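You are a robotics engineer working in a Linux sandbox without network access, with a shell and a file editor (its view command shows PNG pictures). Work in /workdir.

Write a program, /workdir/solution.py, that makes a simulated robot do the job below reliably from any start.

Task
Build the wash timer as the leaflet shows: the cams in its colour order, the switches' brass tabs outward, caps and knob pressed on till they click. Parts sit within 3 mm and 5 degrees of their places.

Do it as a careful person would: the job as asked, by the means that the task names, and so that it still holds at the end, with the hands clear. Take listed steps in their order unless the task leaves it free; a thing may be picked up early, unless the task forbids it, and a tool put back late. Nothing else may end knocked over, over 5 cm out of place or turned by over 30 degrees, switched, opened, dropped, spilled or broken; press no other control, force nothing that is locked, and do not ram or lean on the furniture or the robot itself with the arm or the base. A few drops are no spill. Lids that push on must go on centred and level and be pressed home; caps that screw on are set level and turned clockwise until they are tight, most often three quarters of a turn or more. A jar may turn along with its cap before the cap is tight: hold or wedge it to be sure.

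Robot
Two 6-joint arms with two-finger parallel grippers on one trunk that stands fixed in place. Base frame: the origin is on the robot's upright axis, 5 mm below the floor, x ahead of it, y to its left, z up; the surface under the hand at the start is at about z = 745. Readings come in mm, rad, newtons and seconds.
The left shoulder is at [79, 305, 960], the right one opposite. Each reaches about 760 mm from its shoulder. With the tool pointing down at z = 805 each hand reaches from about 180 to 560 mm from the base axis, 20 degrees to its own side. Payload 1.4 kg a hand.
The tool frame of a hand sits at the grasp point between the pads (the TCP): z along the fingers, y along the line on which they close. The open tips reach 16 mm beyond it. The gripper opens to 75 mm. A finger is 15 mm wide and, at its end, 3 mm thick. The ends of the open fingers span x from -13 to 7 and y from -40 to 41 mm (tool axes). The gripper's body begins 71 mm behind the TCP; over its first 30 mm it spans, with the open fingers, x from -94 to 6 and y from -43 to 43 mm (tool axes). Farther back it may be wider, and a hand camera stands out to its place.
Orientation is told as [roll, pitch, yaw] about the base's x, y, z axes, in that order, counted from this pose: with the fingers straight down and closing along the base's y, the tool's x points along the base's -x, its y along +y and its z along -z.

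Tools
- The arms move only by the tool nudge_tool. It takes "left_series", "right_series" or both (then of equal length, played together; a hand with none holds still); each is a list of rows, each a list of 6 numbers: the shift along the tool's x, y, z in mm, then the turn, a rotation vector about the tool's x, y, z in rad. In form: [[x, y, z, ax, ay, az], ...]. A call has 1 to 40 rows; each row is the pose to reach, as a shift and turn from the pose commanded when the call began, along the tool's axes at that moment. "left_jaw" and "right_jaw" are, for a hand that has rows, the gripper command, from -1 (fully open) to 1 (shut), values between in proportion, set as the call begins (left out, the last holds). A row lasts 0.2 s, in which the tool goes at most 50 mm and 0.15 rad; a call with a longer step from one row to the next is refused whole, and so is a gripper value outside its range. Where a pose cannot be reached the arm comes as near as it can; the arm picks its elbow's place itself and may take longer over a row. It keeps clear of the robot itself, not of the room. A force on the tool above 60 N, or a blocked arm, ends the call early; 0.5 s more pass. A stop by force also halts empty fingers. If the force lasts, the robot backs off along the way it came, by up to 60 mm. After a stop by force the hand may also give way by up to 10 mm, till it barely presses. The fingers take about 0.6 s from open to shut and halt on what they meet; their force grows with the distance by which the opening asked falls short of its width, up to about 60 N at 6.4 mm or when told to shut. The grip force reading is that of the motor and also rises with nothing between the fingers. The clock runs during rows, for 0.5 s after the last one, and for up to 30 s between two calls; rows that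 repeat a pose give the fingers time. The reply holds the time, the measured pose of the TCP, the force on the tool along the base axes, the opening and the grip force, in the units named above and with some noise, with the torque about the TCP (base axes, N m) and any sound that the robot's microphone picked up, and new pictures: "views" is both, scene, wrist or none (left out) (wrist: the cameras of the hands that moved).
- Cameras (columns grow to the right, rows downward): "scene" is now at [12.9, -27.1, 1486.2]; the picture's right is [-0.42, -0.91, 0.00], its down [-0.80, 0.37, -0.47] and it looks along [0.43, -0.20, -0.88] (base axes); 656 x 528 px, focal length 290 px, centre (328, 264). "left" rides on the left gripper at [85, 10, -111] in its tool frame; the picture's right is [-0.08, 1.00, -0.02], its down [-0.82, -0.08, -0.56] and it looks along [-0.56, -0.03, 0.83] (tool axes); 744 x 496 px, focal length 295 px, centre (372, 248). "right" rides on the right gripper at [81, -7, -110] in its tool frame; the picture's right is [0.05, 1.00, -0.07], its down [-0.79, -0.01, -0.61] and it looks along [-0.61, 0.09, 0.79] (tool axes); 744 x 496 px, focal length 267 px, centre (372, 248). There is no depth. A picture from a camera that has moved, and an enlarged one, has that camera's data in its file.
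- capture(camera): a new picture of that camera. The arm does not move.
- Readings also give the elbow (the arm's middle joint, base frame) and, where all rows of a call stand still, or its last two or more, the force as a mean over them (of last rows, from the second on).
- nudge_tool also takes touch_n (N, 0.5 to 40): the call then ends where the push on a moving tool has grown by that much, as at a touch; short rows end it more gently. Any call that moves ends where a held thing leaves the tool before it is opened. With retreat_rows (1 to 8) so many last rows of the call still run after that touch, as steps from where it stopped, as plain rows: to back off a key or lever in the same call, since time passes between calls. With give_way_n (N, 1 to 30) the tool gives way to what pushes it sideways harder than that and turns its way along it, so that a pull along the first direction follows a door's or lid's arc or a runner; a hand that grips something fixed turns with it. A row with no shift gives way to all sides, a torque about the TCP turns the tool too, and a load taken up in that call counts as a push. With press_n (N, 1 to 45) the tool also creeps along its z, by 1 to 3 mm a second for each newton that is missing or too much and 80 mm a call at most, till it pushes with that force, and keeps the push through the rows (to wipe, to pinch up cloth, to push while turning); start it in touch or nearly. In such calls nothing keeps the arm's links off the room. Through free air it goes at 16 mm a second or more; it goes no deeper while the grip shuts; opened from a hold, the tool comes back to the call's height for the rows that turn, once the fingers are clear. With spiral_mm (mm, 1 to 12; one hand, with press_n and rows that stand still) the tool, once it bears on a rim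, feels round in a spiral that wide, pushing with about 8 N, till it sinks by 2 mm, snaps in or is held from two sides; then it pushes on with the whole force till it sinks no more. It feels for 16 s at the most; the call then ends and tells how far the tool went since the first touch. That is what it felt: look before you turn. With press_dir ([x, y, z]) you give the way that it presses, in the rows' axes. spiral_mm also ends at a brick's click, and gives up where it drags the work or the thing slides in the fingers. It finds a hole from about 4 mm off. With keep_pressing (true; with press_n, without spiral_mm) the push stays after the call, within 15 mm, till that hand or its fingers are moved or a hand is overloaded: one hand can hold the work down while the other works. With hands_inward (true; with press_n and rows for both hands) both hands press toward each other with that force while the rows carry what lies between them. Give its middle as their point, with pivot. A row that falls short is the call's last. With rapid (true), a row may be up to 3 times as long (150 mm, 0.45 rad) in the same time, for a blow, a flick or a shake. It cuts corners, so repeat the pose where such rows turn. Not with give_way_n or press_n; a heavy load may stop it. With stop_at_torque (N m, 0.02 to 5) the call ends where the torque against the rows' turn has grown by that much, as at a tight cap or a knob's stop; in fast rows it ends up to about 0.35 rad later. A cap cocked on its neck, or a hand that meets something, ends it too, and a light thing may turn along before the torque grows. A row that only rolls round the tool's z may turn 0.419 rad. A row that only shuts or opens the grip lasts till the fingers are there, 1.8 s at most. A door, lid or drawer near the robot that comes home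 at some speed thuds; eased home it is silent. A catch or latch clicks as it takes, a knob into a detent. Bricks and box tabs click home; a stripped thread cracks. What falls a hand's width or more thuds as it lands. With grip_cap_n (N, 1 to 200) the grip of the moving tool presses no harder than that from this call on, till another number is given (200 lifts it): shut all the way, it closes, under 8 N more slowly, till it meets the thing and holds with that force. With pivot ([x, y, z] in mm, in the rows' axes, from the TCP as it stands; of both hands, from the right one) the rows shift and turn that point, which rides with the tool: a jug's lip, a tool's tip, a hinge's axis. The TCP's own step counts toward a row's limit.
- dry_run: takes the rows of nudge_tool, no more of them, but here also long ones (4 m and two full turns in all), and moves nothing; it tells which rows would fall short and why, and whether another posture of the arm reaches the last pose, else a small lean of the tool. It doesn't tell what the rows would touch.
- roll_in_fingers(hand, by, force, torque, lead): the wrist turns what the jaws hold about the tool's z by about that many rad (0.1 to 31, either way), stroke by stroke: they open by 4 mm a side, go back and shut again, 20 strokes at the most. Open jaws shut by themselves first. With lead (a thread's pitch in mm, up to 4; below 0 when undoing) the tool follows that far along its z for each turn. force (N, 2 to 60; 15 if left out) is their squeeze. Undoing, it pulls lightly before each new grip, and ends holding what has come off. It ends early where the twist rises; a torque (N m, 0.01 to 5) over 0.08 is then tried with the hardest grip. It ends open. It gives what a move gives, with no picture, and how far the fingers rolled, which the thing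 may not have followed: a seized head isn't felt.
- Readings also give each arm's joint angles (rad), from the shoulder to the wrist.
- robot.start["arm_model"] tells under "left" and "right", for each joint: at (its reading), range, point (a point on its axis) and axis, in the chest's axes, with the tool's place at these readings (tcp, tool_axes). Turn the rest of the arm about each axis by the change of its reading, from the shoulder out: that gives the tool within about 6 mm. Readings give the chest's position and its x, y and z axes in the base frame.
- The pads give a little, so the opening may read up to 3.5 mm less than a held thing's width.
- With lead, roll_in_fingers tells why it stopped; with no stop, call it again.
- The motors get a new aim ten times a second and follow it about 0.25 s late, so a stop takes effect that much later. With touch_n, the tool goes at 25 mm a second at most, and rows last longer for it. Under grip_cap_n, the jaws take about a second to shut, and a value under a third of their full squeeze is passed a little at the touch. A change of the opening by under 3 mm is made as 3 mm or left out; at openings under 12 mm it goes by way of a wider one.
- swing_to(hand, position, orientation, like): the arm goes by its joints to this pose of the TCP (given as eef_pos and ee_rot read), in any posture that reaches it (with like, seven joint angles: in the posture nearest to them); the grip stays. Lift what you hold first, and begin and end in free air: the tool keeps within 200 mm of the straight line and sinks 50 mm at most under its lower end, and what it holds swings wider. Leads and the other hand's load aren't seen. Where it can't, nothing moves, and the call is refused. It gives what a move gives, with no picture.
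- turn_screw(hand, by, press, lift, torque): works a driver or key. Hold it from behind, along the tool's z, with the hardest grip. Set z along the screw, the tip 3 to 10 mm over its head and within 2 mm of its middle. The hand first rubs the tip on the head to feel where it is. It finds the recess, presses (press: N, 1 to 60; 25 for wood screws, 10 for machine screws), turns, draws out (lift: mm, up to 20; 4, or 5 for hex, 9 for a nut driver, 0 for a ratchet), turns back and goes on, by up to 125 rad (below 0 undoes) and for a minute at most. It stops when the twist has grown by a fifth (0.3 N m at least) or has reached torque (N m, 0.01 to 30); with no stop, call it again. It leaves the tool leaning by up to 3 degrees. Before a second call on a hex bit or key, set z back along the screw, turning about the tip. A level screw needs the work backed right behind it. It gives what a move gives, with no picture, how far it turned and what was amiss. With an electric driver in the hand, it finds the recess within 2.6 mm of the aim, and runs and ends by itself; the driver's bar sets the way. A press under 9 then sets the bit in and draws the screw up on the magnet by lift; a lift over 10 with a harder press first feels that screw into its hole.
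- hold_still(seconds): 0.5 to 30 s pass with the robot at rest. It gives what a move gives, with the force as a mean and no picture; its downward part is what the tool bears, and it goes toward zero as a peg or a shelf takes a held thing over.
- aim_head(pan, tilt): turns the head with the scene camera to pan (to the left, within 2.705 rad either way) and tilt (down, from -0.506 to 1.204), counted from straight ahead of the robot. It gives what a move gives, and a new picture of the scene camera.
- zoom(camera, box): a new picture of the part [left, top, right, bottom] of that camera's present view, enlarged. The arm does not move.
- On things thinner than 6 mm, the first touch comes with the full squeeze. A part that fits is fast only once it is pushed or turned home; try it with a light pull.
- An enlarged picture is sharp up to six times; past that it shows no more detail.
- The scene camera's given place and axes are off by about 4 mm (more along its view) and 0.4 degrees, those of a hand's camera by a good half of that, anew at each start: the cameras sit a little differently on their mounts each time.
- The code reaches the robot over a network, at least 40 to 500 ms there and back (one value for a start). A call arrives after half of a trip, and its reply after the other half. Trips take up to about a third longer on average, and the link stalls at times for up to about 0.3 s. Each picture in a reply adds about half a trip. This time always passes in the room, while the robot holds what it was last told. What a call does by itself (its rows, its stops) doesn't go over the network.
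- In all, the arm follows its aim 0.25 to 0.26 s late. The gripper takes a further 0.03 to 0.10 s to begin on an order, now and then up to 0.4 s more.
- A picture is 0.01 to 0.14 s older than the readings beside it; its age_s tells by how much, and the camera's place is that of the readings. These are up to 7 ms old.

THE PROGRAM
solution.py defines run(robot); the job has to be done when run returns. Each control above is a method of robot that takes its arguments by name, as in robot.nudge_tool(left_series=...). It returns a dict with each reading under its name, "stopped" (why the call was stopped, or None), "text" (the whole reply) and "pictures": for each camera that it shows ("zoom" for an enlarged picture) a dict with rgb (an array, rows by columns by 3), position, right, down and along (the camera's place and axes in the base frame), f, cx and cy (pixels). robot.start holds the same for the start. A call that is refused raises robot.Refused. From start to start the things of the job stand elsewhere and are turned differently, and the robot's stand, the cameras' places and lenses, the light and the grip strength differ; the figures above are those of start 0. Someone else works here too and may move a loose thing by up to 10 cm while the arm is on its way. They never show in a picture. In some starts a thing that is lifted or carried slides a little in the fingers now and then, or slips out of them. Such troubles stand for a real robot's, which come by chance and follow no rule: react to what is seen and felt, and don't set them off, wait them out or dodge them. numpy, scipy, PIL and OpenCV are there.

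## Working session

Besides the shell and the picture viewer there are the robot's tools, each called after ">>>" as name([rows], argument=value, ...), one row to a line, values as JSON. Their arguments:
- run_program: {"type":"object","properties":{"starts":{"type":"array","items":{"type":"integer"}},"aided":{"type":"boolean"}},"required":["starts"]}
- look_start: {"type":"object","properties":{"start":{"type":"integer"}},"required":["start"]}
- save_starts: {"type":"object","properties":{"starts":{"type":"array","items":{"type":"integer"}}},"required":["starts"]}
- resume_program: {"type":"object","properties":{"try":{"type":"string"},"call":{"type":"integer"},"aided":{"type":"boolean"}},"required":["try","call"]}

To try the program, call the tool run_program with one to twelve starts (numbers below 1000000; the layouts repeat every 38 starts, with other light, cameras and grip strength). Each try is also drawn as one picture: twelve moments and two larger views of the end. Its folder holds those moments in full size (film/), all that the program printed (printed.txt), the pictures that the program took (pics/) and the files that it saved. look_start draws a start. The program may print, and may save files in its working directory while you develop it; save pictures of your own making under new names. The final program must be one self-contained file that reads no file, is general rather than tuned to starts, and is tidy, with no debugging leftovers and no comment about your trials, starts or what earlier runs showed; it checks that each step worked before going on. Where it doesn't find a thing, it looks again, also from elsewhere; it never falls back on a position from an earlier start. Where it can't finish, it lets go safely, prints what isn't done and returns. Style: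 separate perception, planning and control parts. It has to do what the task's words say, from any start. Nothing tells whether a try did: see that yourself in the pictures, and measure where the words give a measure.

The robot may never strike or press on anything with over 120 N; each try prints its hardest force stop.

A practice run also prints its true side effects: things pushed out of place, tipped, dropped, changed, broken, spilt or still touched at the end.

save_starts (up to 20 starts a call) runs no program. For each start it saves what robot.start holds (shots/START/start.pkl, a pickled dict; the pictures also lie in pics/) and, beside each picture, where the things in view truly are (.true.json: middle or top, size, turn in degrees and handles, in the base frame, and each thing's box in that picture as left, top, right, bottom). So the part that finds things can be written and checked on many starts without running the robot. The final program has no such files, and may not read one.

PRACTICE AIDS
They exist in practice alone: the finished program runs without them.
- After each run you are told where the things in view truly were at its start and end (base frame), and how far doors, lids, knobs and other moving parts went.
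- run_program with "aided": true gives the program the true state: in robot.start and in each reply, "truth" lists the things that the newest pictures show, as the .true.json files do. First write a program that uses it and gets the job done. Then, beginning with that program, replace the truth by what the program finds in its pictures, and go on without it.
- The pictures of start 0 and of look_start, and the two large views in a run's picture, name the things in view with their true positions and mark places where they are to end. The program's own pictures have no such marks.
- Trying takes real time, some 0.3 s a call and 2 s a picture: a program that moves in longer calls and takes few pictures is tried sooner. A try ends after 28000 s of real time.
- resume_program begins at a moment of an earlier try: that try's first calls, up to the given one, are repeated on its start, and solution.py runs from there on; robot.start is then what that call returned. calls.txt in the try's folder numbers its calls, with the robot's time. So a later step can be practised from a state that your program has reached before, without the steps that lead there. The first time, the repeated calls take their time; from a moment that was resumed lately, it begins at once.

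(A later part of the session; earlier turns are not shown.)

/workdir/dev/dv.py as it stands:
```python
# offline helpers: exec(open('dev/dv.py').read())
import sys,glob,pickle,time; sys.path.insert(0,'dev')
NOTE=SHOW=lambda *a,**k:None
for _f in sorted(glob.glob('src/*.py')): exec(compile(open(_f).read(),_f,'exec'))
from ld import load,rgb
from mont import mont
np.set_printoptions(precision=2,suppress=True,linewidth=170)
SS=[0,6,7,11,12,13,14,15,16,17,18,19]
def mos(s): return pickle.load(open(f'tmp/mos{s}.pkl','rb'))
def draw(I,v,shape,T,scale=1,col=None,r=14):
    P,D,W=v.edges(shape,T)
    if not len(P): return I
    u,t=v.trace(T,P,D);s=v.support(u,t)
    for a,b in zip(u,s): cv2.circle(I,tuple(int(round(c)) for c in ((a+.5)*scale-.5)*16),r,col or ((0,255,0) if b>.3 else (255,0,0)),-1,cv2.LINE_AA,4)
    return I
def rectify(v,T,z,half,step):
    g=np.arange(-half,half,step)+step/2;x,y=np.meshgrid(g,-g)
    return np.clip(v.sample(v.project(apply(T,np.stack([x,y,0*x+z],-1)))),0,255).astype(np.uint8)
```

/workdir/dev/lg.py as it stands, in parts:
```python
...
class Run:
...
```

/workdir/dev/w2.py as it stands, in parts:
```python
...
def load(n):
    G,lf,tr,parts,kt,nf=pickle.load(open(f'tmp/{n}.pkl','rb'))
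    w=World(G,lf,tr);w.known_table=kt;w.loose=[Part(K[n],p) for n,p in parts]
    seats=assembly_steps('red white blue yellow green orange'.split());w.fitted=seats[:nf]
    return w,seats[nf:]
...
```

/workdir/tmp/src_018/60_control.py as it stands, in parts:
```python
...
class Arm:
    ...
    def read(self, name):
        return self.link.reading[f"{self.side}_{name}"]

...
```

>>> run_program(starts=[1,4,5,8,15,16,17,18])

```text
start 1: the program ran to its end; ended at 2869 s after 2315 calls; force stops 0; side effects: none; picture: runs/018_start1/film.png
truly, at the start (base frame, mm): timer gearbox middle [401.0, -236.0, 808.0], turned -12.0 degrees; ratchet wheel middle [439.0, -83.0, 754.0], turned -43.0 degrees; red cam middle [445.0, -4.0, 754.0], turned 62.0 degrees; switch block middle [189.0, -617.0, 750.0], turned -22.0 degrees; white cam middle [361.0, -70.0, 754.0], turned -151.0 degrees; switch block middle [305.0, -602.0, 754.0], turned -42.0 degrees; blue cam middle [290.0, 9.0, 750.0], turned 15.0 degrees; switch block middle [309.0, -504.0, 754.0], turned -74.0 degrees; yellow cam middle [567.0, -19.0, 754.0], turned -115.0 degrees; switch block middle [362.0, -545.0, 754.0], turned 33.0 degrees; green cam middle [451.0, 175.0, 750.0], turned -74.0 degrees; switch block middle [204.0, -488.0, 750.0], turned 147.0 degrees; orange cam middle [507.0, 17.0, 754.0], turned 131.0 degrees; switch block middle [376.0, -610.0, 754.0], turned -56.0 degrees; pillar middle [439.0, -485.0, 779.0], turned 171.0 degrees; pillar middle [358.0, -478.0, 779.0], turned -83.0 degrees
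truly, at the end (base frame, mm): timer gearbox middle [401.0, -236.0, 808.0], turned -12.0 degrees; ratchet wheel middle [400.0, -236.0, 788.0], turned -13.0 degrees; red cam middle [400.0, -235.0, 796.0], turned -13.0 degrees; white cam middle [400.0, -236.0, 804.0], turned -13.0 degrees; blue cam middle [400.0, -235.0, 812.0], turned -13.0 degrees; yellow cam middle [401.0, -236.0, 820.0], turned -13.0 degrees; green cam middle [400.0, -235.0, 828.0], turned -13.0 degrees; orange cam middle [400.0, -235.0, 836.0], turned -13.0 degrees; pillar middle [315.0, -216.0, 813.0], turned -126.0 degrees; bridge plate middle [400.0, -235.0, 846.0], turned 168.0 degrees; programme dial middle [544.0, 156.0, 750.0], turned -1.0 degrees; retaining cap middle [294.0, -2.0, 753.0], turned 74.0 degrees; timer knob middle [385.0, -672.0, 759.0], turned 29.0 degrees; switch tray middle [386.0, -575.0, 756.0], turned -101.0 degrees
379 trouble what=the fingers missed the yellow cam
536 trouble what=something lies where a part was to be set down
541 trouble what=(freeing) something lies where a part was to be set down
545 trouble what=(freeing) something lies where a part was to be set down
849 trouble what=the cap does not go home
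1023 trouble what=the cap does not go on
1203 trouble what=the cap does not go on
1380 trouble what=the cap does not go on
1554 trouble what=the cap does not go on
1743 trouble what=the cap does not go on
1925 trouble what=the cap does not go on
2136 trouble what=the cap does not go on
2305 trouble what=the cap does not go on
Stopped: the cap does not go on. Not fitted: cap, cap, dial, knob.
calls [2315, 1100] wall 11673 cpu 307 sim 2868.8

start 4: the program ran to its end; ended at 1820 s after 1044 calls; force stops 0; side effects: none; picture: runs/018_start4/film.png
truly, at the start (base frame, mm): timer gearbox middle [520.0, -23.0, 800.0], turned -62.0 degrees; ratchet wheel middle [566.0, 187.0, 746.0], turned -176.0 degrees; red cam middle [606.0, 274.0, 746.0], turned 32.0 degrees; switch block middle [383.0, -274.0, 746.0], turned -44.0 degrees; white cam middle [679.0, 181.0, 746.0], turned -31.0 degrees; switch block middle [305.0, -229.0, 742.0], turned 3.0 degrees; blue cam middle [713.0, 302.0, 746.0], turned -149.0 degrees; switch block middle [352.0, -384.0, 746.0], turned -45.0 degrees; yellow cam middle [508.0, 205.0, 746.0], turned 90.0 degrees; switch block middle [466.0, -287.0, 746.0], turned -115.0 degrees; green cam middle [423.0, 271.0, 742.0], turned -94.0 degrees; switch block middle [433.0, -332.0, 746.0], turned -153.0 degrees; orange cam middle [575.0, 369.0, 746.0], turned -54.0 degrees; switch block middle [422.0, -408.0, 746.0], turned -156.0 degrees; pillar middle [445.0, -204.0, 771.0], turned -159.0 degrees; bridge plate middle [565.0, -318.0, 746.0], turned 77.0 degrees
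truly, at the end (base frame, mm): timer gearbox middle [437.0, 7.0, 800.0], turned -85.0 degrees; ratchet wheel middle [437.0, 7.0, 780.0], turned -85.0 degrees; white cam middle [437.0, 7.0, 796.0], turned -85.0 degrees; blue cam middle [437.0, 7.0, 804.0], turned -85.0 degrees; yellow cam middle [437.0, 6.0, 812.0], turned -85.0 degrees; green cam middle [437.0, 7.0, 820.0], turned -85.0 degrees; orange cam middle [437.0, 7.0, 828.0], turned -85.0 degrees; switch block middle [441.0, -43.0, 828.0], turned -85.0 degrees; pillar middle [429.0, 94.0, 805.0], turned 54.0 degrees; pillar middle [444.0, -81.0, 805.0], turned -154.0 degrees; bridge plate middle [437.0, 7.0, 838.0], turned -85.0 degrees; programme dial middle [437.0, 7.0, 846.0], turned -84.0 degrees; retaining cap middle [429.0, 94.0, 850.0], turned 27.0 degrees; retaining cap middle [444.0, -81.0, 850.0], turned 143.0 degrees; timer knob middle [437.0, 7.0, 859.0], turned 169.0 degrees
130 trouble what=the fingers missed the ratchet wheel
153 trouble what=the fingers missed the ratchet wheel
570 trouble what=the fingers missed the switch
The wash timer is built.
calls [1044, 432] wall 2858 cpu 165 sim 1817.9

start 5: the program ran to its end; ended at 2043 s after 1317 calls; force stops 0; side effects: none; picture: runs/018_start5/film.png
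truly, at the start (base frame, mm): timer gearbox middle [538.0, -38.0, 804.0], turned -77.0 degrees; ratchet wheel middle [398.0, 250.0, 750.0], turned -55.0 degrees; red cam middle [306.0, 230.0, 746.0], turned -32.0 degrees; switch block middle [506.0, -300.0, 750.0], turned 108.0 degrees; white cam middle [395.0, 376.0, 746.0], turned -147.0 degrees; switch block middle [545.0, -359.0, 750.0], turned -29.0 degrees; blue cam middle [544.0, 327.0, 750.0], turned -9.0 degrees; switch block middle [442.0, -416.0, 746.0], turned 177.0 degrees; yellow cam middle [406.0, 154.0, 750.0], turned -174.0 degrees; switch block middle [433.0, -336.0, 746.0], turned 159.0 degrees; green cam middle [476.0, 235.0, 750.0], turned 124.0 degrees; switch block middle [682.0, -368.0, 750.0], turned -177.0 degrees; orange cam middle [473.0, 150.0, 750.0], turned 37.0 degrees; switch block middle [579.0, -281.0, 750.0], turned 163.0 degrees; pillar middle [626.0, -238.0, 775.0], turned -50.0 degrees; pillar middle [577.0, -225.0, 775.0], turned -111.0 degrees
truly, at the end (base frame, mm): timer gearbox middle [455.0, -67.0, 804.0], turned -72.0 degrees; ratchet wheel middle [455.0, -67.0, 784.0], turned -72.0 degrees; red cam middle [455.0, -67.0, 792.0], turned -72.0 degrees; switch block middle [471.0, -114.0, 832.0], turned -70.0 degrees; white cam middle [456.0, -67.0, 800.0], turned -72.0 degrees; switch block middle [471.0, -114.0, 792.0], turned -72.0 degrees; blue cam middle [456.0, -67.0, 808.0], turned -72.0 degrees; switch block middle [471.0, -114.0, 800.0], turned -72.0 degrees; yellow cam middle [455.0, -68.0, 816.0], turned -72.0 degrees; switch block middle [471.0, -114.0, 808.0], turned -72.0 degrees; green cam middle [456.0, -67.0, 824.0], turned -71.0 degrees; switch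 block middle [471.0, -114.0, 824.0], turned -72.0 degrees; orange cam middle [456.0, -67.0, 832.0], turned -72.0 degrees; switch block middle [471.0, -114.0, 816.0], turned -72.0 degrees; pillar middle [427.0, 16.0, 809.0], turned -92.0 degrees; pillar middle [482.0, -151.0, 809.0], turned -111.0 degrees
221 trouble what=the switch is not where it was
298 trouble what=the fingers missed the white cam
321 trouble what=the fingers missed the white cam
418 trouble what=the fingers missed the blue cam
442 trouble what=the fingers missed the blue cam
635 trouble what=the fingers missed the green cam
659 trouble what=the fingers missed the green cam
778 trouble what=the fingers missed the orange cam
801 trouble what=the fingers missed the orange cam
The wash timer is built.
calls [1317, 567] wall 3548 cpu 214 sim 2041.9

start 8: the program ran to its end; ended at 1592 s after 963 calls; force stops 0; side effects: none; picture: runs/018_start8/film.png
truly, at the start (base frame, mm): timer gearbox middle [555.0, -96.0, 807.0], turned -18.0 degrees; ratchet wheel middle [568.0, 125.0, 753.0], turned 106.0 degrees; switch block middle [481.0, -360.0, 753.0], turned -141.0 degrees; white cam middle [477.0, 127.0, 753.0], turned 50.0 degrees; switch block middle [471.0, -479.0, 753.0], turned -172.0 degrees; blue cam middle [487.0, 296.0, 753.0], turned -163.0 degrees; switch block middle [395.0, -339.0, 749.0], turned 71.0 degrees; yellow cam middle [566.0, 192.0, 753.0], turned -161.0 degrees; switch block middle [546.0, -356.0, 753.0], turned -116.0 degrees; green cam middle [666.0, 281.0, 753.0], turned -9.0 degrees; switch block middle [543.0, -426.0, 753.0], turned -150.0 degrees; orange cam middle [556.0, 363.0, 749.0], turned -87.0 degrees; switch block middle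 [390.0, -471.0, 749.0], turned -65.0 degrees; pillar middle [561.0, -282.0, 778.0], turned 123.0 degrees; pillar middle [521.0, -309.0, 778.0], turned -41.0 degrees; bridge plate middle [666.0, -378.0, 753.0], turned 95.0 degrees
truly, at the end (base frame, mm): timer gearbox middle [466.0, -99.0, 807.0], turned -65.0 degrees; ratchet wheel middle [466.0, -99.0, 787.0], turned -65.0 degrees; switch block middle [488.0, -144.0, 811.0], turned -65.0 degrees; white cam middle [466.0, -99.0, 803.0], turned -64.0 degrees; switch block middle [487.0, -144.0, 835.0], turned -65.0 degrees; blue cam middle [466.0, -99.0, 811.0], turned -65.0 degrees; switch block middle [488.0, -144.0, 803.0], turned -65.0 degrees; yellow cam middle [466.0, -99.0, 819.0], turned -65.0 degrees; switch block middle [488.0, -144.0, 827.0], turned -65.0 degrees; switch block middle [487.0, -144.0, 819.0], turned -64.0 degrees; orange cam middle [467.0, -99.0, 835.0], turned -65.0 degrees; pillar middle [429.0, -19.0, 812.0], turned 164.0 degrees; pillar middle [504.0, -179.0, 812.0], turned -17.0 degrees; bridge plate middle [391.0, -385.0, 762.0], turned 89.0 degrees; programme dial middle [378.0, 230.0, 749.0], turned 175.0 degrees; retaining cap middle [380.0, 83.0, 752.0], turned 7.0 degrees
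762 trouble what=the knob is not where it was
858 trouble what=the fingers missed the bridge
874 trouble what=the bridge is out of reach
890 trouble what=the bridge is not where it was
906 trouble what=the bridge is out of reach
919 trouble what=the bridge is out of reach
932 trouble what=the bridge is out of reach
945 trouble what=the bridge is out of reach
961 trouble what=the bridge is not where it was
Stopped: the bridge is not where it was. Not fitted: bridge, cap, cap, dial, knob.
calls [963, 426] wall 2045 cpu 176 sim 1591.8

start 15: the program ran to its end; ended at 1431 s after 886 calls; force stops 0; side effects: none; picture: runs/018_start15/film.png
truly, at the start (base frame, mm): timer gearbox middle [492.0, 18.0, 798.0], turned -119.0 degrees; ratchet wheel middle [698.0, 349.0, 744.0], turned -81.0 degrees; red cam middle [688.0, 244.0, 744.0], turned 82.0 degrees; switch block middle [440.0, -218.0, 744.0], turned 167.0 degrees; white cam middle [585.0, 211.0, 744.0], turned 44.0 degrees; switch block middle [350.0, -221.0, 740.0], turned -158.0 degrees; blue cam middle [458.0, 471.0, 740.0], turned -123.0 degrees; switch block middle [348.0, -324.0, 740.0], turned 176.0 degrees; yellow cam middle [488.0, 233.0, 744.0], turned 21.0 degrees; switch block middle [585.0, -239.0, 744.0], turned 100.0 degrees; green cam middle [577.0, 293.0, 744.0], turned 50.0 degrees; switch block middle [502.0, -291.0, 744.0], turned 8.0 degrees; orange cam middle [554.0, 461.0, 740.0], turned -152.0 degrees; switch block middle [477.0, -364.0, 744.0], turned 159.0 degrees; pillar middle [548.0, -176.0, 769.0], turned 105.0 degrees; pillar middle [512.0, -180.0, 769.0], turned 38.0 degrees
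truly, at the end (base frame, mm): timer gearbox middle [438.0, 39.0, 798.0], turned -118.0 degrees; ratchet wheel middle [437.0, 39.0, 778.0], turned -118.0 degrees; blue cam middle [437.0, 39.0, 802.0], turned -117.0 degrees; yellow cam middle [438.0, 39.0, 810.0], turned -118.0 degrees; orange cam middle [438.0, 38.0, 826.0], turned -118.0 degrees; switch block middle [414.0, -6.0, 826.0], turned -118.0 degrees; pillar middle [396.0, -38.0, 803.0], turned 168.0 degrees; pillar middle [480.0, 116.0, 803.0], turned -6.0 degrees; bridge plate middle [439.0, 39.0, 836.0], turned -118.0 degrees; programme dial middle [437.0, 38.0, 844.0], turned -119.0 degrees; retaining cap middle [479.0, 116.0, 847.0], turned -39.0 degrees; retaining cap middle [396.0, -39.0, 847.0], turned -137.0 degrees; timer knob middle [438.0, 39.0, 857.0], turned 101.0 degrees
The wash timer is built.
calls [886, 374] wall 2548 cpu 124 sim 1429.3

start 16: the program ran to its end; ended at 1774 s after 941 calls; force stops 0; side effects: none; picture: runs/018_start16/film.png
truly, at the start (base frame, mm): timer gearbox middle [497.0, -149.0, 809.0], turned 19.0 degrees; ratchet wheel middle [432.0, 130.0, 755.0], turned -137.0 degrees; red cam middle [528.0, 304.0, 751.0], turned -9.0 degrees; switch block middle [433.0, -387.0, 755.0], turned -28.0 degrees; white cam middle [525.0, 123.0, 755.0], turned 168.0 degrees; switch block middle [374.0, -420.0, 751.0], turned 137.0 degrees; blue cam middle [508.0, 215.0, 755.0], turned 11.0 degrees; switch block middle [445.0, -520.0, 755.0], turned 28.0 degrees; yellow cam middle [432.0, 56.0, 755.0], turned 117.0 degrees; switch block middle [532.0, -425.0, 755.0], turned -130.0 degrees; green cam middle [578.0, 148.0, 755.0], turned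 11.0 degrees; switch block middle [352.0, -487.0, 751.0], turned 99.0 degrees; orange cam middle [361.0, 96.0, 751.0], turned -174.0 degrees; switch block middle [495.0, -511.0, 755.0], turned 1.0 degrees; pillar middle [551.0, -362.0, 780.0], turned -122.0 degrees; pillar middle [486.0, -339.0, 780.0], turned 29.0 degrees
truly, at the end (base frame, mm): timer gearbox middle [497.0, -149.0, 809.0], turned 19.0 degrees; ratchet wheel middle [497.0, -149.0, 789.0], turned 19.0 degrees; red cam middle [497.0, -150.0, 797.0], turned 19.0 degrees; white cam middle [497.0, -149.0, 805.0], turned 19.0 degrees; blue cam middle [497.0, -150.0, 813.0], turned 19.0 degrees; yellow cam middle [497.0, -150.0, 821.0], turned 19.0 degrees; green cam middle [497.0, -150.0, 829.0], turned 19.0 degrees; orange cam middle [497.0, -150.0, 837.0], turned 18.0 degrees; pillar middle [414.0, -178.0, 814.0], turned -101.0 degrees; bridge plate middle [498.0, -150.0, 847.0], turned 18.0 degrees; programme dial middle [497.0, -149.0, 855.0], turned 19.0 degrees; retaining cap middle [414.0, -178.0, 858.0], turned 85.0 degrees; timer knob middle [497.0, -149.0, 868.0], turned -72.0 degrees
The wash timer is built.
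calls [941, 380] wall 2661 cpu 122 sim 1767.6

start 17: the program ran to its end; ended at 1356 s after 881 calls; force stops 0; side effects: none; picture: runs/018_start17/film.png
truly, at the start (base frame, mm): timer gearbox middle [502.0, -187.0, 799.0], turned -6.0 degrees; ratchet wheel middle [628.0, 10.0, 745.0], turned 58.0 degrees; red cam middle [641.0, 219.0, 741.0], turned 171.0 degrees; switch block middle [378.0, -583.0, 745.0], turned -108.0 degrees; white cam middle [394.0, 78.0, 741.0], turned -30.0 degrees; switch block middle [352.0, -519.0, 745.0], turned -167.0 degrees; blue cam middle [549.0, 73.0, 745.0], turned -87.0 degrees; switch block middle [412.0, -538.0, 745.0], turned -22.0 degrees; yellow cam middle [655.0, 76.0, 745.0], turned 127.0 degrees; switch block middle [456.0, -470.0, 745.0], turned -33.0 degrees; green cam middle [465.0, -14.0, 745.0], turned -148.0 degrees; switch block middle [481.0, -541.0, 745.0], turned -135.0 degrees; orange cam middle [410.0, 161.0, 741.0], turned 131.0 degrees; switch block middle [445.0, -597.0, 745.0], turned -103.0 degrees; pillar middle [498.0, -427.0, 770.0], turned -15.0 degrees; pillar middle [482.0, -392.0, 770.0], turned 27.0 degrees
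truly, at the end (base frame, mm): timer gearbox middle [422.0, -215.0, 799.0], turned -6.0 degrees; ratchet wheel middle [422.0, -215.0, 779.0], turned -5.0 degrees; white cam middle [422.0, -215.0, 795.0], turned -6.0 degrees; blue cam middle [422.0, -215.0, 803.0], turned -6.0 degrees; green cam middle [422.0, -215.0, 819.0], turned -6.0 degrees; orange cam middle [422.0, -215.0, 827.0], turned -6.0 degrees; pillar middle [334.0, -205.0, 804.0], turned 97.0 degrees; bridge plate middle [423.0, -214.0, 837.0], turned 174.0 degrees; programme dial middle [422.0, -215.0, 845.0], turned -7.0 degrees; retaining cap middle [335.0, -206.0, 848.0], turned 34.0 degrees; retaining cap middle [510.0, -224.0, 848.0], turned 73.0 degrees; timer knob middle [422.0, -215.0, 859.0], turned -33.0 degrees
The wash timer is built.
calls [881, 363] wall 2112 cpu 122 sim 1354.7

start 18: the program ran to its end; ended at 1423 s after 858 calls; force stops 0; side effects: none; picture: runs/018_start18/film.png
truly, at the start (base frame, mm): timer gearbox middle [453.0, -145.0, 812.0], turned -55.0 degrees; ratchet wheel middle [467.0, 218.0, 758.0], turned -159.0 degrees; red cam middle [257.0, 248.0, 754.0], turned -39.0 degrees; switch block middle [595.0, -463.0, 758.0], turned -13.0 degrees; white cam middle [358.0, 298.0, 754.0], turned -85.0 degrees; switch block middle [367.0, -387.0, 754.0], turned 78.0 degrees; blue cam middle [284.0, 124.0, 754.0], turned -131.0 degrees; switch block middle [457.0, -353.0, 758.0], turned -34.0 degrees; yellow cam middle [465.0, 86.0, 758.0], turned -1.0 degrees; switch block middle [543.0, -367.0, 758.0], turned -68.0 degrees; green cam middle [384.0, 47.0, 758.0], turned -175.0 degrees; switch block middle [524.0, -438.0, 758.0],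 turned -94.0 degrees; orange cam middle [351.0, 155.0, 758.0], turned -32.0 degrees; switch block middle [528.0, -501.0, 758.0], turned 143.0 degrees; pillar middle [580.0, -318.0, 783.0], turned -71.0 degrees; pillar middle [496.0, -308.0, 783.0], turned 23.0 degrees
truly, at the end (base frame, mm): timer gearbox middle [453.0, -145.0, 812.0], turned -55.0 degrees; ratchet wheel middle [452.0, -145.0, 792.0], turned -55.0 degrees; red cam middle [453.0, -145.0, 800.0], turned -55.0 degrees; switch block middle [482.0, -186.0, 832.0], turned -55.0 degrees; white cam middle [453.0, -145.0, 808.0], turned -55.0 degrees; switch block middle [481.0, -186.0, 816.0], turned -55.0 degrees; blue cam middle [453.0, -145.0, 816.0], turned -54.0 degrees; switch block middle [482.0, -186.0, 800.0], turned -55.0 degrees; yellow cam middle [453.0, -145.0, 824.0], turned -55.0 degrees; switch block middle [482.0, -186.0, 824.0], turned -55.0 degrees; green cam middle [453.0, -145.0, 832.0], turned -55.0 degrees; switch block middle [481.0, -186.0, 808.0], turned -55.0 degrees; orange cam middle [453.0, -145.0, 840.0], turned -54.0 degrees; switch block middle [482.0, -186.0, 840.0], turned -55.0 degrees; pillar middle [403.0, -72.0, 817.0], turned -95.0 degrees; pillar middle [504.0, -217.0, 817.0], turned 57.0 degrees
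The wash timer is built.
calls [858, 357] wall 2313 cpu 108 sim 1420.0
```

```bash
cd /workdir; cat dev/n.sh; dev/n.sh 018:1 "move |trouble|seated|press|tapped|taken|TEXT|lowered" 750 900
```

```text
#!/bin/bash
# n.sh run:start pattern [from to]
awk -v a=${3:-0} -v b=${4:-99999} '$1>=a && $1<=b' runs/${1/:/_start}/notes.txt | grep -E "$2" | cut -c1-140
767 tapped kind=cap at=[-0.37 0.19 -9.65 -0.82 0.97 0.21] az=[-0.99 0.00]
768 press f=6 at=[0.06 0.12 1.03 0.15 0.12 -0.04] F=[1.30 -0.90 11.1]
769 press f=12 at=[0.25 0.10 -0.25 0.17 0.13 -0.04] F=[-4.20 -1.30 14.4]
770 press f=19 at=[0.05 -0.01 -1.91 0.15 0.26 -0.04] F=[-0.90 -1.10 21.0]
771 press f=26 at=[-1.21 -0.58 -5.44 -0.01 0.70 -0.06] F=[2.30 -0.80 27.1]
772 press f=32 at=[-2.42 -0.80 -10.5 -0.08 1.38 -0.06] F=[0.20 -0.80 31.1]
773 press f=38 at=[-2.89 -0.94 -14.4 -0.12 1.83 -0.07] F=[2.00 0.60 35.0]
774 press f=43 at=[-2.59 -0.98 -15.2 -0.12 1.83 -0.07] F=[4.30 1.10 39.8]
775 press f=48 at=[-2.88 -1.08 -17.2 -0.14 2.00 -0.07] F=[7.70 0.40 44.6]
776 lowered at=[-1.06 -0.97 -1.51 -0.67 1.47 -0.02]
780   (seated pic 354 score 0.95)
780 seated kind=cap score=0.95 at=[0.16 0.21 0.82 0.05 -0.10 -0.47]
788 press f=6 at=[0.45 1.29 0.10 -0.08 -0.13 0.23] F=[3.50 -0.60 10.4]
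789 press f=12 at=[-0.12 1.28 -1.67 0.19 0.18 0.15] F=[4.10 0.50 16.6]
790 press f=19 at=[-1.24 2.99 -3.83 0.05 0.45 0.43] F=[1.60 0.00 21.2]
791 press f=26 at=[-3.11 1.21 -8.01 -0.03 1.24 0.20] F=[-1.40 0.40 25.4]
792 press f=32 at=[-3.98 1.03 -12.2 -0.09 1.86 0.18] F=[1.50 0.00 29.4]
793 press f=38 at=[-4.30 0.58 -13.9 -0.22 2.02 0.15] F=[2.80 1.30 35.2]
794 press f=43 at=[-4.15 2.05 -14.7 -0.22 2.02 0.35] F=[7.50 0.60 40.0]
795 press f=48 at=[-3.66 -0.25 -15.9 -0.22 2.08 0.02] F=[6.40 1.50 45.0]
800   (seated pic 356 score 0.97)
800 seated kind=cap score=0.97 at=[0.57 -0.27 0.29 0.05 -0.11 0.61]
804 press f=6 at=[0.05 1.22 -1.07 -0.14 0.08 0.02] F=[1.20 -1.10 8.40]
805 press f=12 at=[-1.44 0.90 -2.40 0.07 0.45 0.09] F=[-2.80 -0.20 13.6]
806 press f=19 at=[-1.75 0.61 -4.20 -0.00 0.67 0.06] F=[0.20 0.20 19.8]
807 press f=26 at=[-3.31 1.12 -7.83 -0.05 1.12 0.15] F=[0.40 0.30 25.6]
808 press f=32 at=[-4.76 0.12 -12.9 -0.12 1.91 0.02] F=[1.60 -0.30 29.4]
809 press f=38 at=[-5.34 2.26 -14.4 -0.16 2.14 0.33] F=[2.40 0.40 34.7]
810 press f=43 at=[-5.57 1.94 -15.7 -0.26 2.23 0.15] F=[6.10 -0.20 41.3]
811 press f=48 at=[-5.59 1.76 -16.9 -0.29 2.35 0.28] F=[5.90 0.70 46.1]
816   (seated pic 358 score 0.98)
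816 seated kind=cap score=0.98 at=[0.50 -0.15 0.64 -0.00 -0.08 0.79]
822 press f=6 at=[0.11 0.95 -0.64 0.16 0.06 0.13] F=[4.30 -0.30 10.9]
823 press f=12 at=[-1.59 1.49 -2.63 0.13 0.46 0.22] F=[1.90 0.00 15.4]
824 press f=19 at=[-1.74 -0.96 -4.64 0.10 0.69 -0.04] F=[-0.80 0.10 19.6]
825 press f=26 at=[-3.71 0.32 -7.48 0.06 1.14 0.09] F=[0.80 0.50 26.0]
826 press f=32 at=[-4.42 0.90 -12.8 -0.01 1.81 0.18] F=[6.00 0.20 30.9]
827 press f=38 at=[-4.98 -0.05 -14.6 -0.04 2.10 0.14] F=[1.10 0.50 35.3]
828 press f=43 at=[-4.41 0.76 -15.0 -0.02 1.98 0.16] F=[4.90 0.60 40.0]
829 press f=48 at=[-4.67 -0.15 -16.5 -0.05 2.21 0.12] F=[4.10 0.60 44.7]
834   (seated pic 360 score 0.96)
834 seated kind=cap score=0.96 at=[0.56 -0.04 0.59 0.01 -0.01 1.36]
839 press f=6 at=[-0.33 1.36 0.01 0.04 -0.00 0.30] F=[2.70 0.80 10.6]
840 press f=12 at=[-0.30 0.21 -1.77 0.19 0.18 0.09] F=[-0.80 -0.30 15.4]
841 press f=19 at=[-0.92 -0.73 -3.93 -0.09 0.39 0.20] F=[0.80 0.30 20.1]
842 press f=26 at=[-3.43 -1.07 -7.92 -0.15 1.13 0.18] F=[-1.50 0.50 25.4]
843 press f=32 at=[-4.51 0.37 -12.5 -0.20 1.80 0.22] F=[0.00 -0.10 29.9]
844 press f=38 at=[-4.36 1.83 -13.3 -0.20 1.80 0.42] F=[2.80 -0.90 35.4]
845 press f=43 at=[-4.72 1.72 -15.0 -0.22 1.97 0.41] F=[5.90 0.40 41.4]
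846 press f=48 at=[-4.89 0.12 -16.5 -0.23 2.19 0.18] F=[5.60 0.60 44.4]
849 trouble what=the cap does not go home
864 move kind=cap side=right cost=0.02 tilt=10.00 stop=False
872 taken w=14.80 d=[-0.96 0.13 -0.08 0.00 0.21 -0.34]
894 tapped kind=cap at=[0.59 -0.30 3.62 -0.08 0.54 -0.00] az=[-0.99 0.01]
```

View /workdir/runs/018_start1/film.png

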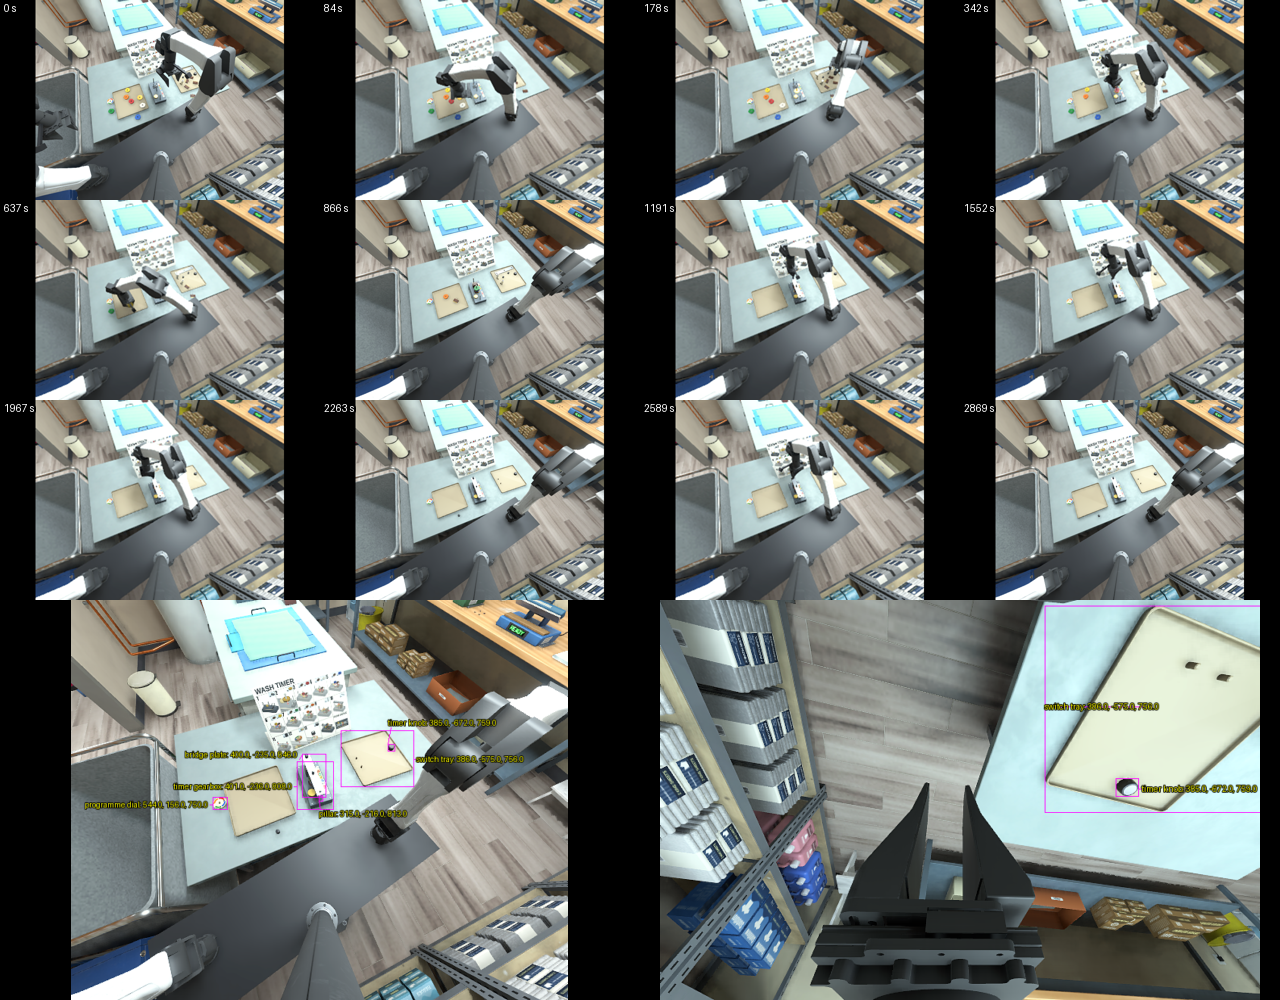

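```bash
cd /workdir && cat dev/lg.py dev/hook.py | head -90; for r in 014_start{2,3,6,7,9,10,11,12} 018_start{4,5,15,16,17,18,1}; do echo -n "$r: "; grep -E "seated kind=(cap|knob)" runs/$r/notes.txt | awk '{printf "%s %s | ", $3,$7}'; echo; done
```

```text
exec(open('dev/dv.py').read())
import os
from PIL import Image
def NOTE(*a,**k): pass
def SHOW(*a,**k): pass
ALL=[*CAMS.values(),RATCHET,DIAL,SWITCH,BRIDGE,SPACER,CAP,KNOB];K={k.name:k for k in ALL}
STEPS=assembly_steps('red white blue yellow green orange'.split())
class Run:
    def __init__(s,name):
        s.dir=sorted(glob.glob('runs/'+name.replace(':','_start').rjust(3,'0')))[-1];s.L=pickle.load(open(s.dir+'/log.pkl','rb'))
        s.files=sorted((f for f in glob.glob(s.dir+'/pics/*.png') if not os.path.basename(f).startswith('000_')),key=lambda f:int(os.path.basename(f).split('_')[0]))
        s.shows={e['pic']:e for e in s.L if e['tag']=='show'}
    def tag(s,t): return [e for e in s.L if e['tag']==t]
    def rgb(s,n): return np.array(Image.open(s.files[n-1]).convert('RGB'))
    def view(s,n):
        e=s.shows[n];return View(dict(rgb=s.rgb(n),f=e['f'],cx=e['c'][0],cy=e['c'][1]),e['cam'],e['blockers'])
    def shape(s,n):
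        e=s.shows[n];return K[e['kind']].shape if 'kind' in e else assembly_shape(STEPS[:e.get('seats',0)])
    def over(s,n,pose=None):
        e=s.shows[n];I=draw(s.rgb(n),s.view(n),s.shape(n),e['pose'] if pose is None else pose)
        return cv2.putText(I,'%d %s %.2f'%(n,e['what'],e['score']),(5,20),0,.7,(255,0,255),2)
def model_of(r,side):
    e=[e for e in r.tag('sightings') if e['side']==side][-1]
    return ArmModel(Kinematics(side),e['mount']).fitted_to(e['sightings'])[0]


# ---- dev only
import pickle as _pickle, time as _time, traceback as _tb
np.set_printoptions(precision=2, suppress=True, linewidth=200)
_LOG=[];_N=[0,0];_T0=_time.time();_TXT=[];_LAST={}
def _fmt(v):
    if isinstance(v,np.ndarray): return '['+' '.join('%.1f'%x if abs(x)>=10 else '%.2f'%x for x in v.ravel())+']'
    return '%.2f'%v if isinstance(v,(float,np.floating)) else str(v)
def NOTE(tag,say=False,**k):
    _LOG.append(dict(tag=tag,n=_N[0],**{('count' if a=='n' else a):b for a,b in k.items()}))
    if say:
        _TXT.append('%d %s '%(_N[0],tag)+' '.join(f'{a}={_fmt(b)}' for a,b in k.items()))
        if tag in('trouble',): print(_TXT[-1][:110])
def SHOW(tag,view,shape,match,**k):
    NOTE('show',what=tag,pic=_N[1],cam=view.pose,f=view.focal,c=view.centre,blockers=[np.float32(b) for b in view.blockers],pose=match.pose,score=match.score,**k)
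    _TXT.append('%d   (%s pic %d score %.2f)'%(_N[0],tag,_N[1],match.score))
class _Proxy:
    def __init__(s,r): s._r=r;s.start=r.start;s.Refused=r.Refused
    def __getattr__(s,name):
        def f(**k):
            _N[0]+=1;r=getattr(s._r,name)(**k);_N[1]+=len(r.get('pictures') or {})
            e={a:b for a,b in r.items() if a not in('pictures','text')};e['pictures']={c:{a:b for a,b in p.items() if a!='rgb'} for c,p in (r.get('pictures') or {}).items()}
            if 'time' in r: _LAST.update(r)
            _LOG.append(dict(tag='call',n=_N[0],name=name,args={a:b for a,b in k.items() if 'series' not in a},reply=e,wall=_time.time()-_T0))
            odd=[l for l in r.get('text','').split('\n') if not l.startswith(('time','left','right','chest','head','taken')) or 'hand' in l.split(':')[0]]
            if odd and name not in('zoom','capture'): _TXT.append('%d TEXT %s'%(_N[0],' | '.join(odd)[:300]))
            return r
        return f
_run=run
def run(robot):
    try: _run(_Proxy(robot))
    except BaseException: print(_tb.format_exc()[-700:])
    finally:
        print('calls',_N,'wall %.0f cpu %.0f sim %s'%(_time.time()-_T0,_time.process_time(),_LAST.get('time')))
        _pickle.dump(_LOG,open('log.pkl','wb'));open('notes.txt','w').write('\n'.join(_TXT)+'\n')
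014_start2: kind=cap -1.65 | kind=cap 1.29 | kind=knob 0.62 | 
014_start3: kind=cap -0.21 | kind=cap 0.03 | kind=knob 0.43 | 
014_start6: kind=cap 0.05 | kind=cap -0.31 | kind=knob 0.77 | 
014_start7: kind=cap -0.30 | kind=cap 0.43 | kind=knob 0.58 | 
014_start9: kind=cap 1.51 | kind=cap 0.45 | kind=knob 1.00 | 
014_start10: kind=cap 0.71 | kind=cap -0.33 | kind=knob 0.92 | 
014_start11: kind=cap -1.17 | kind=cap -0.13 | kind=knob 1.37 | 
014_start12: kind=cap 0.24 | kind=cap -0.33 | kind=knob 0.93 | 
018_start4: kind=cap 0.28 | kind=cap 2.01 | kind=knob -0.11 | 
018_start5: kind=cap 0.05 | kind=cap -0.32 | kind=knob 0.09 | 
018_start15: kind=cap 0.27 | kind=cap -0.50 | kind=knob 0.70 | 
018_start16: kind=cap -2.31 | kind=cap -0.87 | kind=knob 0.24 | 
018_start17: kind=cap -0.97 | kind=cap 0.13 | kind=knob 0.35 | 
018_start18: kind=cap -0.39 | kind=cap -1.20 | kind=knob 0.95 | 
018_start1: kind=cap 0.82 | kind=cap 0.29 | kind=cap 0.64 | kind=cap 0.59 | 
```

```bash
cd /workdir && cat > dev/hd.py <<'E'
import pickle,glob,sys
for d in sys.argv[1:]:
    L=pickle.load(open(f'runs/{d.replace(":","_start")}/log.pkl','rb'));out=[]
    for i,e in enumerate(L):
        if e['tag']=='call' and e['reply'].get('heard'):
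            nx=next((x for x in L[i+1:] if x['tag'] not in('call','follow','show')),{})
            mv=next((x for x in L[i::-1] if x['tag']=='move'),{})
            out.append('%d %s %s>%s%s'%(e['n'],str(e['reply']['heard'])[:28],mv.get('kind','')[:4],nx.get('tag'),nx.get('f','')))
    print(d,' | '.join(out))
E
python3 dev/hd.py 013:{0,13,14,19} 014:{2,3,6,7,9,10,11,12} 018:{4,5,15,16,17,18,1,8}; dev/n.sh 018:1 "." 735 768
```

```text
013:0 822 snap cap>press26 | 862 snap cap>press32 | 992 snap knob>press12
013:13 713 snap cap>press32 | 743 snap cap>press26 | 822 snap knob>press6
013:14 813 snap cap>press12 | 885 snap cap>press6 | 968 snap knob>press6
013:19 831 snap cap>press38 | 870 snap cap>press32 | 929 snap knob>press19
014:2 744 snap cap>press12 | 774 snap cap>press12 | 837 snap knob>press26
014:3 694 snap cap>press19 | 733 snap cap>press19 | 807 snap knob>press32
014:6 736 snap cap>press26 | 766 snap cap>press26 | 865 snap knob>press32
014:7 787 snap cap>press26 | 818 snap cap>press32 | 919 snap knob>press12
014:9 685 snap cap>press32 | 718 snap cap>press38 | 830 snap knob>press32
014:10 926 snap cap>tap | 976 snap cap>press6 | 1053 snap knob>press38
014:11 801 snap cap>press6 | 837 snap cap>press6 | 931 snap knob>press12
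014:12 794 snap cap>press19 | 845 snap cap>press32 | 955 snap knob>press32
018:4 894 snap cap>press12 | 943 snap cap>press12 | 1024 snap knob>press38 | 1025 pop knob>lowered | 1027 snap knob>seated
018:5 1178 snap cap>press38 | 1213 snap cap>press38 | 1298 snap knob>press38
018:15 747 snap cap>press38 | 803 snap cap>press26 | 867 snap knob>press38
018:16 791 snap cap>press26 | 829 snap cap>press6 | 920 snap knob>press19
018:17 749 snap cap>press26 | 783 snap cap>press19 | 860 snap knob>press6
018:18 711 snap cap>press19 | 747 snap cap>press19 | 838 snap knob>press38
018:1 
018:8 
735 lowered at=[-1.05 -1.15 -1.17 -0.14 -0.17 0.06]
738   (gearbox pic 339 score 0.90)
739   (seated pic 340 score 0.90)
739 seated kind=bridge score=0.90 at=[0.59 0.13 -2.81 -0.20 -0.60 -0.16]
739 move kind=cap side=right cost=0.02 tilt=10.00 stop=False
742   (lying pic 341 score 0.98)
742 seen d=[-5.02 -0.17 1.47 -0.45 -0.14 3.01]
744   (lying pic 342 score 0.98)
744 seen2 d=[1.89 1.74 -0.28 -0.00 -0.11 0.46] miss=[3.86 1.49 0.14 0.04 -0.14 0.54]
746 down miss=[1.49 -0.23 -0.25 -0.11 -0.11 0.24]
749   (held pic 343 score 1.00)
749 taken w=14.60 d=[-0.61 0.09 -0.13 0.11 0.30 -0.36]
752   (held pic 344 score 0.91)
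753   (gearbox pic 345 score 0.87)
753 gearbox d=[0.94 0.33 1.96 0.02 0.03 0.22]
755   (gearbox pic 346 score 0.92)
755 aim miss=[0.76 -1.30 -7.46 -0.00 -0.32 -0.40] left=[2.33 -1.11 0.03 -0.39] trim=[-0.47 0.48 0.32]
757   (gearbox pic 347 score 0.88)
757 aim miss=[-1.48 -0.95 -8.35 -0.03 0.15 -0.29] left=[0.27 -0.74 -0.01 -0.29] trim=[-0.03 0.29 0.24]
759   (gearbox pic 348 score 0.87)
759 aim miss=[-2.72 0.08 -8.07 0.37 0.65 0.16] left=[-1.06 0.28 -0.04 0.17] trim=[0.22 -0.15 -0.15]
761   (gearbox pic 349 score 0.86)
761 aim miss=[-2.59 -1.09 -7.67 -0.01 0.56 -0.35] left=[-1.01 -0.90 -0.06 -0.35] trim=[0.25 0.31 0.29]
763   (gearbox pic 350 score 0.89)
763 aim miss=[-1.95 -0.86 -7.91 0.12 0.34 -0.07] left=[-0.30 -0.67 -0.02 -0.07] trim=[0.08 0.20 0.03]
764 tap depth=5 at=[0.09 0.84 -3.31]
765 tap depth=9 at=[0.05 2.18 -10.1]
766   (held pic 351 score 0.86)
767   (gearbox pic 352 score 0.93)
767 tapped kind=cap at=[-0.37 0.19 -9.65 -0.82 0.97 0.21] az=[-0.99 0.00]
768 press f=6 at=[0.06 0.12 1.03 0.15 0.12 -0.04] F=[1.30 -0.90 11.1]
```

```bash
cd /workdir && cat > dev/hd2.py <<'E'
exec(open('dev/lg.py').read())
rows=[]
for d in sys.argv[1:]:
    L=Run(d).L;mv=None
    for i,e in enumerate(L):
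        if e['tag']=='move': mv=e
        if e['tag']=='taken': tk=e
        if e['tag']=='tapped': tp=e;i0=i
        if e['tag']=='lowered' and mv['kind'] in('cap','knob'):
            f=0;seen=False
            for x in L[i0:i]:
                if x['tag']=='call' and x['reply'].get('heard'): seen=True
                if x['tag']=='press':
                    f=x['f'];F=x['F'];at=x['at']
                    if seen: break
            else: f=99
            rows.append((mv['kind'],f,d,mv['side'][0],'t%d'%mv['tilt'],'grip dz %.1f'%tk['d'][2],'tapped',tp['at'][:5].round(1),'F',F,'az',tp['az'].round(1) if 'az' in tp else ''))
for r in sorted(rows,key=lambda r:r[:2]): print(*r)
E
python3 dev/hd2.py 014:{2,3,6,7,9,10,11,12} 018:{4,5,15,16,17,18,1} | sed 's/  */ /g'; grep -n "POST_TOP\|SHAFT_TOP =" src/20_shapes.py | head -3
```

```text
cap 6 014:10 r t10 grip dz -1.3 tapped [-0.3 0.3 -9.5 0.3 1.3] F [ 3.1 1.6 11.9] az [-1. 0.]
cap 6 014:11 l t10 grip dz 0.6 tapped [ 0.2 0.3 -7.5 0.9 -1.1] F [ 2.5 -0.1 8.8] az [ 0.7 -0.7]
cap 6 014:11 r t18 grip dz -0.0 tapped [-0. 1. -6.9 0.7 -1.4] F [ 3.3 2. 11. ] az [0. 1.]
cap 6 018:16 r t10 grip dz 1.4 tapped [-0.3 0.2 -6.2 0.1 0.9] F [2.5 0.6 9.9] az [-1. 0.]
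cap 12 014:2 r t10 grip dz 0.9 tapped [-0.5 -0.3 -9.4 -0.7 1.2] F [ 6.1 2.2 15.1] az [-1. 0.]
cap 12 014:2 r t10 grip dz 0.5 tapped [-1.1 0.5 -6. -1.3 1.8] F [-0.3 -0.7 15. ] az [-0.7 0.7]
cap 12 018:4 r t10 grip dz 1.4 tapped [ 0.3 -0.4 -8.6 -1.5 -0.2] F [ 1.5 -0.6 15.3] az [-0.3 -0.9]
cap 12 018:4 l t10 grip dz 2.6 tapped [-0.5 -0.5 -6.2 -0.7 0.8] F [ 2.4 -1.9 15.8] az [-0.9 0.5]
cap 19 014:3 r t0 grip dz 2.4 tapped [-0.3 0.3 -9.5 1.2 0.7] F [ 0.2 0.1 22. ] az [-1. 0.]
cap 19 014:3 r t18 grip dz 1.4 tapped [ 0.2 0.7 -8.5 1.2 0.5] F [-1.7 -0.5 21.3] az [-0.9 0.3]
cap 19 014:12 l t10 grip dz -0.1 tapped [ 0.3 0. -9.4 0.9 -0.9] F [ 3.2 -0.9 21. ] az [0. 1.]
cap 19 018:17 r t10 grip dz 0.9 tapped [-0.4 -0.1 -7.5 -0.6 1.3] F [ 3.3 1.4 20.7] az [-0.3 -1. ]
cap 19 018:18 r t10 grip dz 0.8 tapped [-0.2 -0.2 -5. -0.9 1. ] F [-0.4 0.5 19.7] az [-0.9 -0.5]
cap 19 018:18 r t0 grip dz -2.8 tapped [-0. -0.5 -7.1 -1.2 0.2] F [ 1. 0.7 22.1] az [ 1. -0.]
cap 26 014:6 r t10 grip dz 0.1 tapped [-0.3 -0.6 -8.6 -0.5 0.5] F [-2.1 0.1 26.1] az [-1. -0.3]
cap 26 014:6 r t10 grip dz 0.9 tapped [-0. -0.3 -7.1 -1.5 -0.3] F [ 1.5 1.3 26.3] az [-0.9 -0.5]
cap 26 014:7 r t10 grip dz -2.5 tapped [ 0.3 0.3 -9.2 -0.4 -1.8] F [ 0. 0.8 27.1] az [0.3 0.9]
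cap 26 018:15 l t0 grip dz -1.8 tapped [ 0.1 -0.8 -13.3 -1.4 -0.4] F [ 2.5 -0.5 26.4] az [1. 0.3]
cap 26 018:16 r t-12 grip dz -0.6 tapped [-1.6 -0.3 -6.7 -0.1 -0.1] F [-1.2 -1.1 24. ] az [0.5 0.9]
cap 26 018:17 r t10 grip dz -1.2 tapped [-0.5 -0.2 -9.1 0.1 0.6] F [-1.2 0.2 26.8] az [-0.8 -0.5]
cap 32 014:7 r t26 grip dz -0.3 tapped [ 0.8 -0.1 -7.4 -1.4 -0.8] F [-5.6 -3. 30. ] az [ 0.9 -0.2]
cap 32 014:9 r t0 grip dz -2.9 tapped [-0.3 -0.4 -6.8 1.3 -0.8] F [ 1.2 1.3 29.7] az [0.5 0.9]
cap 32 014:12 l t0 grip dz 0.2 tapped [ 0.3 0.3 -5.8 0.2 -1.4] F [-1.4 0.7 30.9] az [-0. -1.]
cap 38 014:9 r t18 grip dz -1.6 tapped [ 0.5 0.3 -5.2 0.4 -1. ] F [ 4.2 2.1 35.3] az [ 0.8 -0.5]
cap 38 018:5 r t10 grip dz 1.8 tapped [-0.1 -0.5 -4.4 -1.1 0.5] F [ 3.2 1.9 34.5] az [-0.9 -0.3]
cap 38 018:5 r t0 grip dz -0.1 tapped [-0.1 -0.2 -8.9 -2.1 0.1] F [ 6.2 3.4 37.5] az [-1. -0.2]
cap 38 018:15 r t10 grip dz -0.0 tapped [ 0.4 -0.3 -8.4 -0.5 -1.2] F [ 0.2 0.4 35.2] az [-0.5 -0.9]
cap 99 014:10 l t18 grip dz -0.1 tapped [ -0.1 -0.1 -10.1 1.6 0.7] F [ 6.2 -3.2 13.3] az [0.2 0.9]
cap 99 018:1 r t10 grip dz -0.1 tapped [-0.4 0.2 -9.7 -0.8 1. ] F [ 7.7 0.4 44.6] az [-1. 0.]
knob 6 018:17 r t10 grip dz -0.8 tapped [-0.8 -0.2 -4.9 -0.5 1.3] F [3.5 0. 9.8] az [-1. -0.]
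knob 12 014:7 r t10 grip dz -0.9 tapped [ 0.6 -0.4 -9.6 -0.9 -1.9] F [-1.4 -1.9 15.6] az [ 1. -0.3]
knob 12 014:11 l t10 grip dz 2.1 tapped [ 1.1 0.3 -8.2 0. -1.6] F [ 0.5 0.3 14.8] az [0.9 0.5]
knob 19 018:16 r t10 grip dz 0.8 tapped [-1.2 -0.1 -7.8 -0. 0.7] F [ 0.9 0.4 20.6] az [-1. 0.]
knob 26 014:2 r t10 grip dz 0.7 tapped [-1.3 -0.4 -7.3 -0.6 1.1] F [ 0.1 -0.6 26.8] az [-1. -0.]
knob 32 014:3 r t10 grip dz 0.8 tapped [-0.4 1. -6.5 1.8 0.4] F [ 3.9 1.7 31.5] az [-1. 0.]
knob 32 014:6 r t10 grip dz 1.1 tapped [-0.1 -1. -5.2 -1.3 0.2] F [ 5.2 1.1 30.7] az [-0.9 -0.5]
knob 32 014:9 r t10 grip dz 0.9 tapped [ 0.6 0.2 -6.3 0.7 -1.2] F [ 3. 1.2 31. ] az [ 0.7 -0.7]
knob 32 014:12 l t10 grip dz -0.9 tapped [ 0.5 0.2 -5.7 0.7 -0.9] F [ 5.2 -1.5 31.9] az [ 0.9 -0.5]
knob 38 014:10 r t10 grip dz 0.0 tapped [-1.5 0.5 -5.3 -0.2 0. ] F [-1.6 -0.5 32.9] az [-1. 0.2]
knob 38 018:4 r t0 grip dz 2.2 tapped [ -0.1 -0.5 -10.2 -1. -0.8] F [-0.3 0.1 35.4] az [0.5 0.9]
knob 38 018:5 r t0 grip dz 2.0 tapped [ 0.3 -0.4 -8. -1.8 0.2] F [ 2.7 2.1 35.3] az [-1. 0.]
knob 38 018:15 r t0 grip dz 0.0 tapped [ 0.8 -0.3 -5.7 -1. -0.8] F [-5.4 -4.4 33.8] az [-0.7 -0.7]
knob 38 018:18 r t10 grip dz 0.8 tapped [-0.1 -0.7 -9.3 -1. 0.9] F [ 3.2 1.6 38. ] az [-1. -0.2]
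94:SHAFT_TOP, POST_TOP, PIN_TOP = 123.7, 114.3, 95.7
119:        shape += [Prism(circle(3.96, sign * POST_X), DECK, POST_TOP - 1, 3.2, 0.3, 0.2, 1),
120:                  Prism(circle(2.85, sign * POST_X), POST_TOP, spacing=1.2),
```

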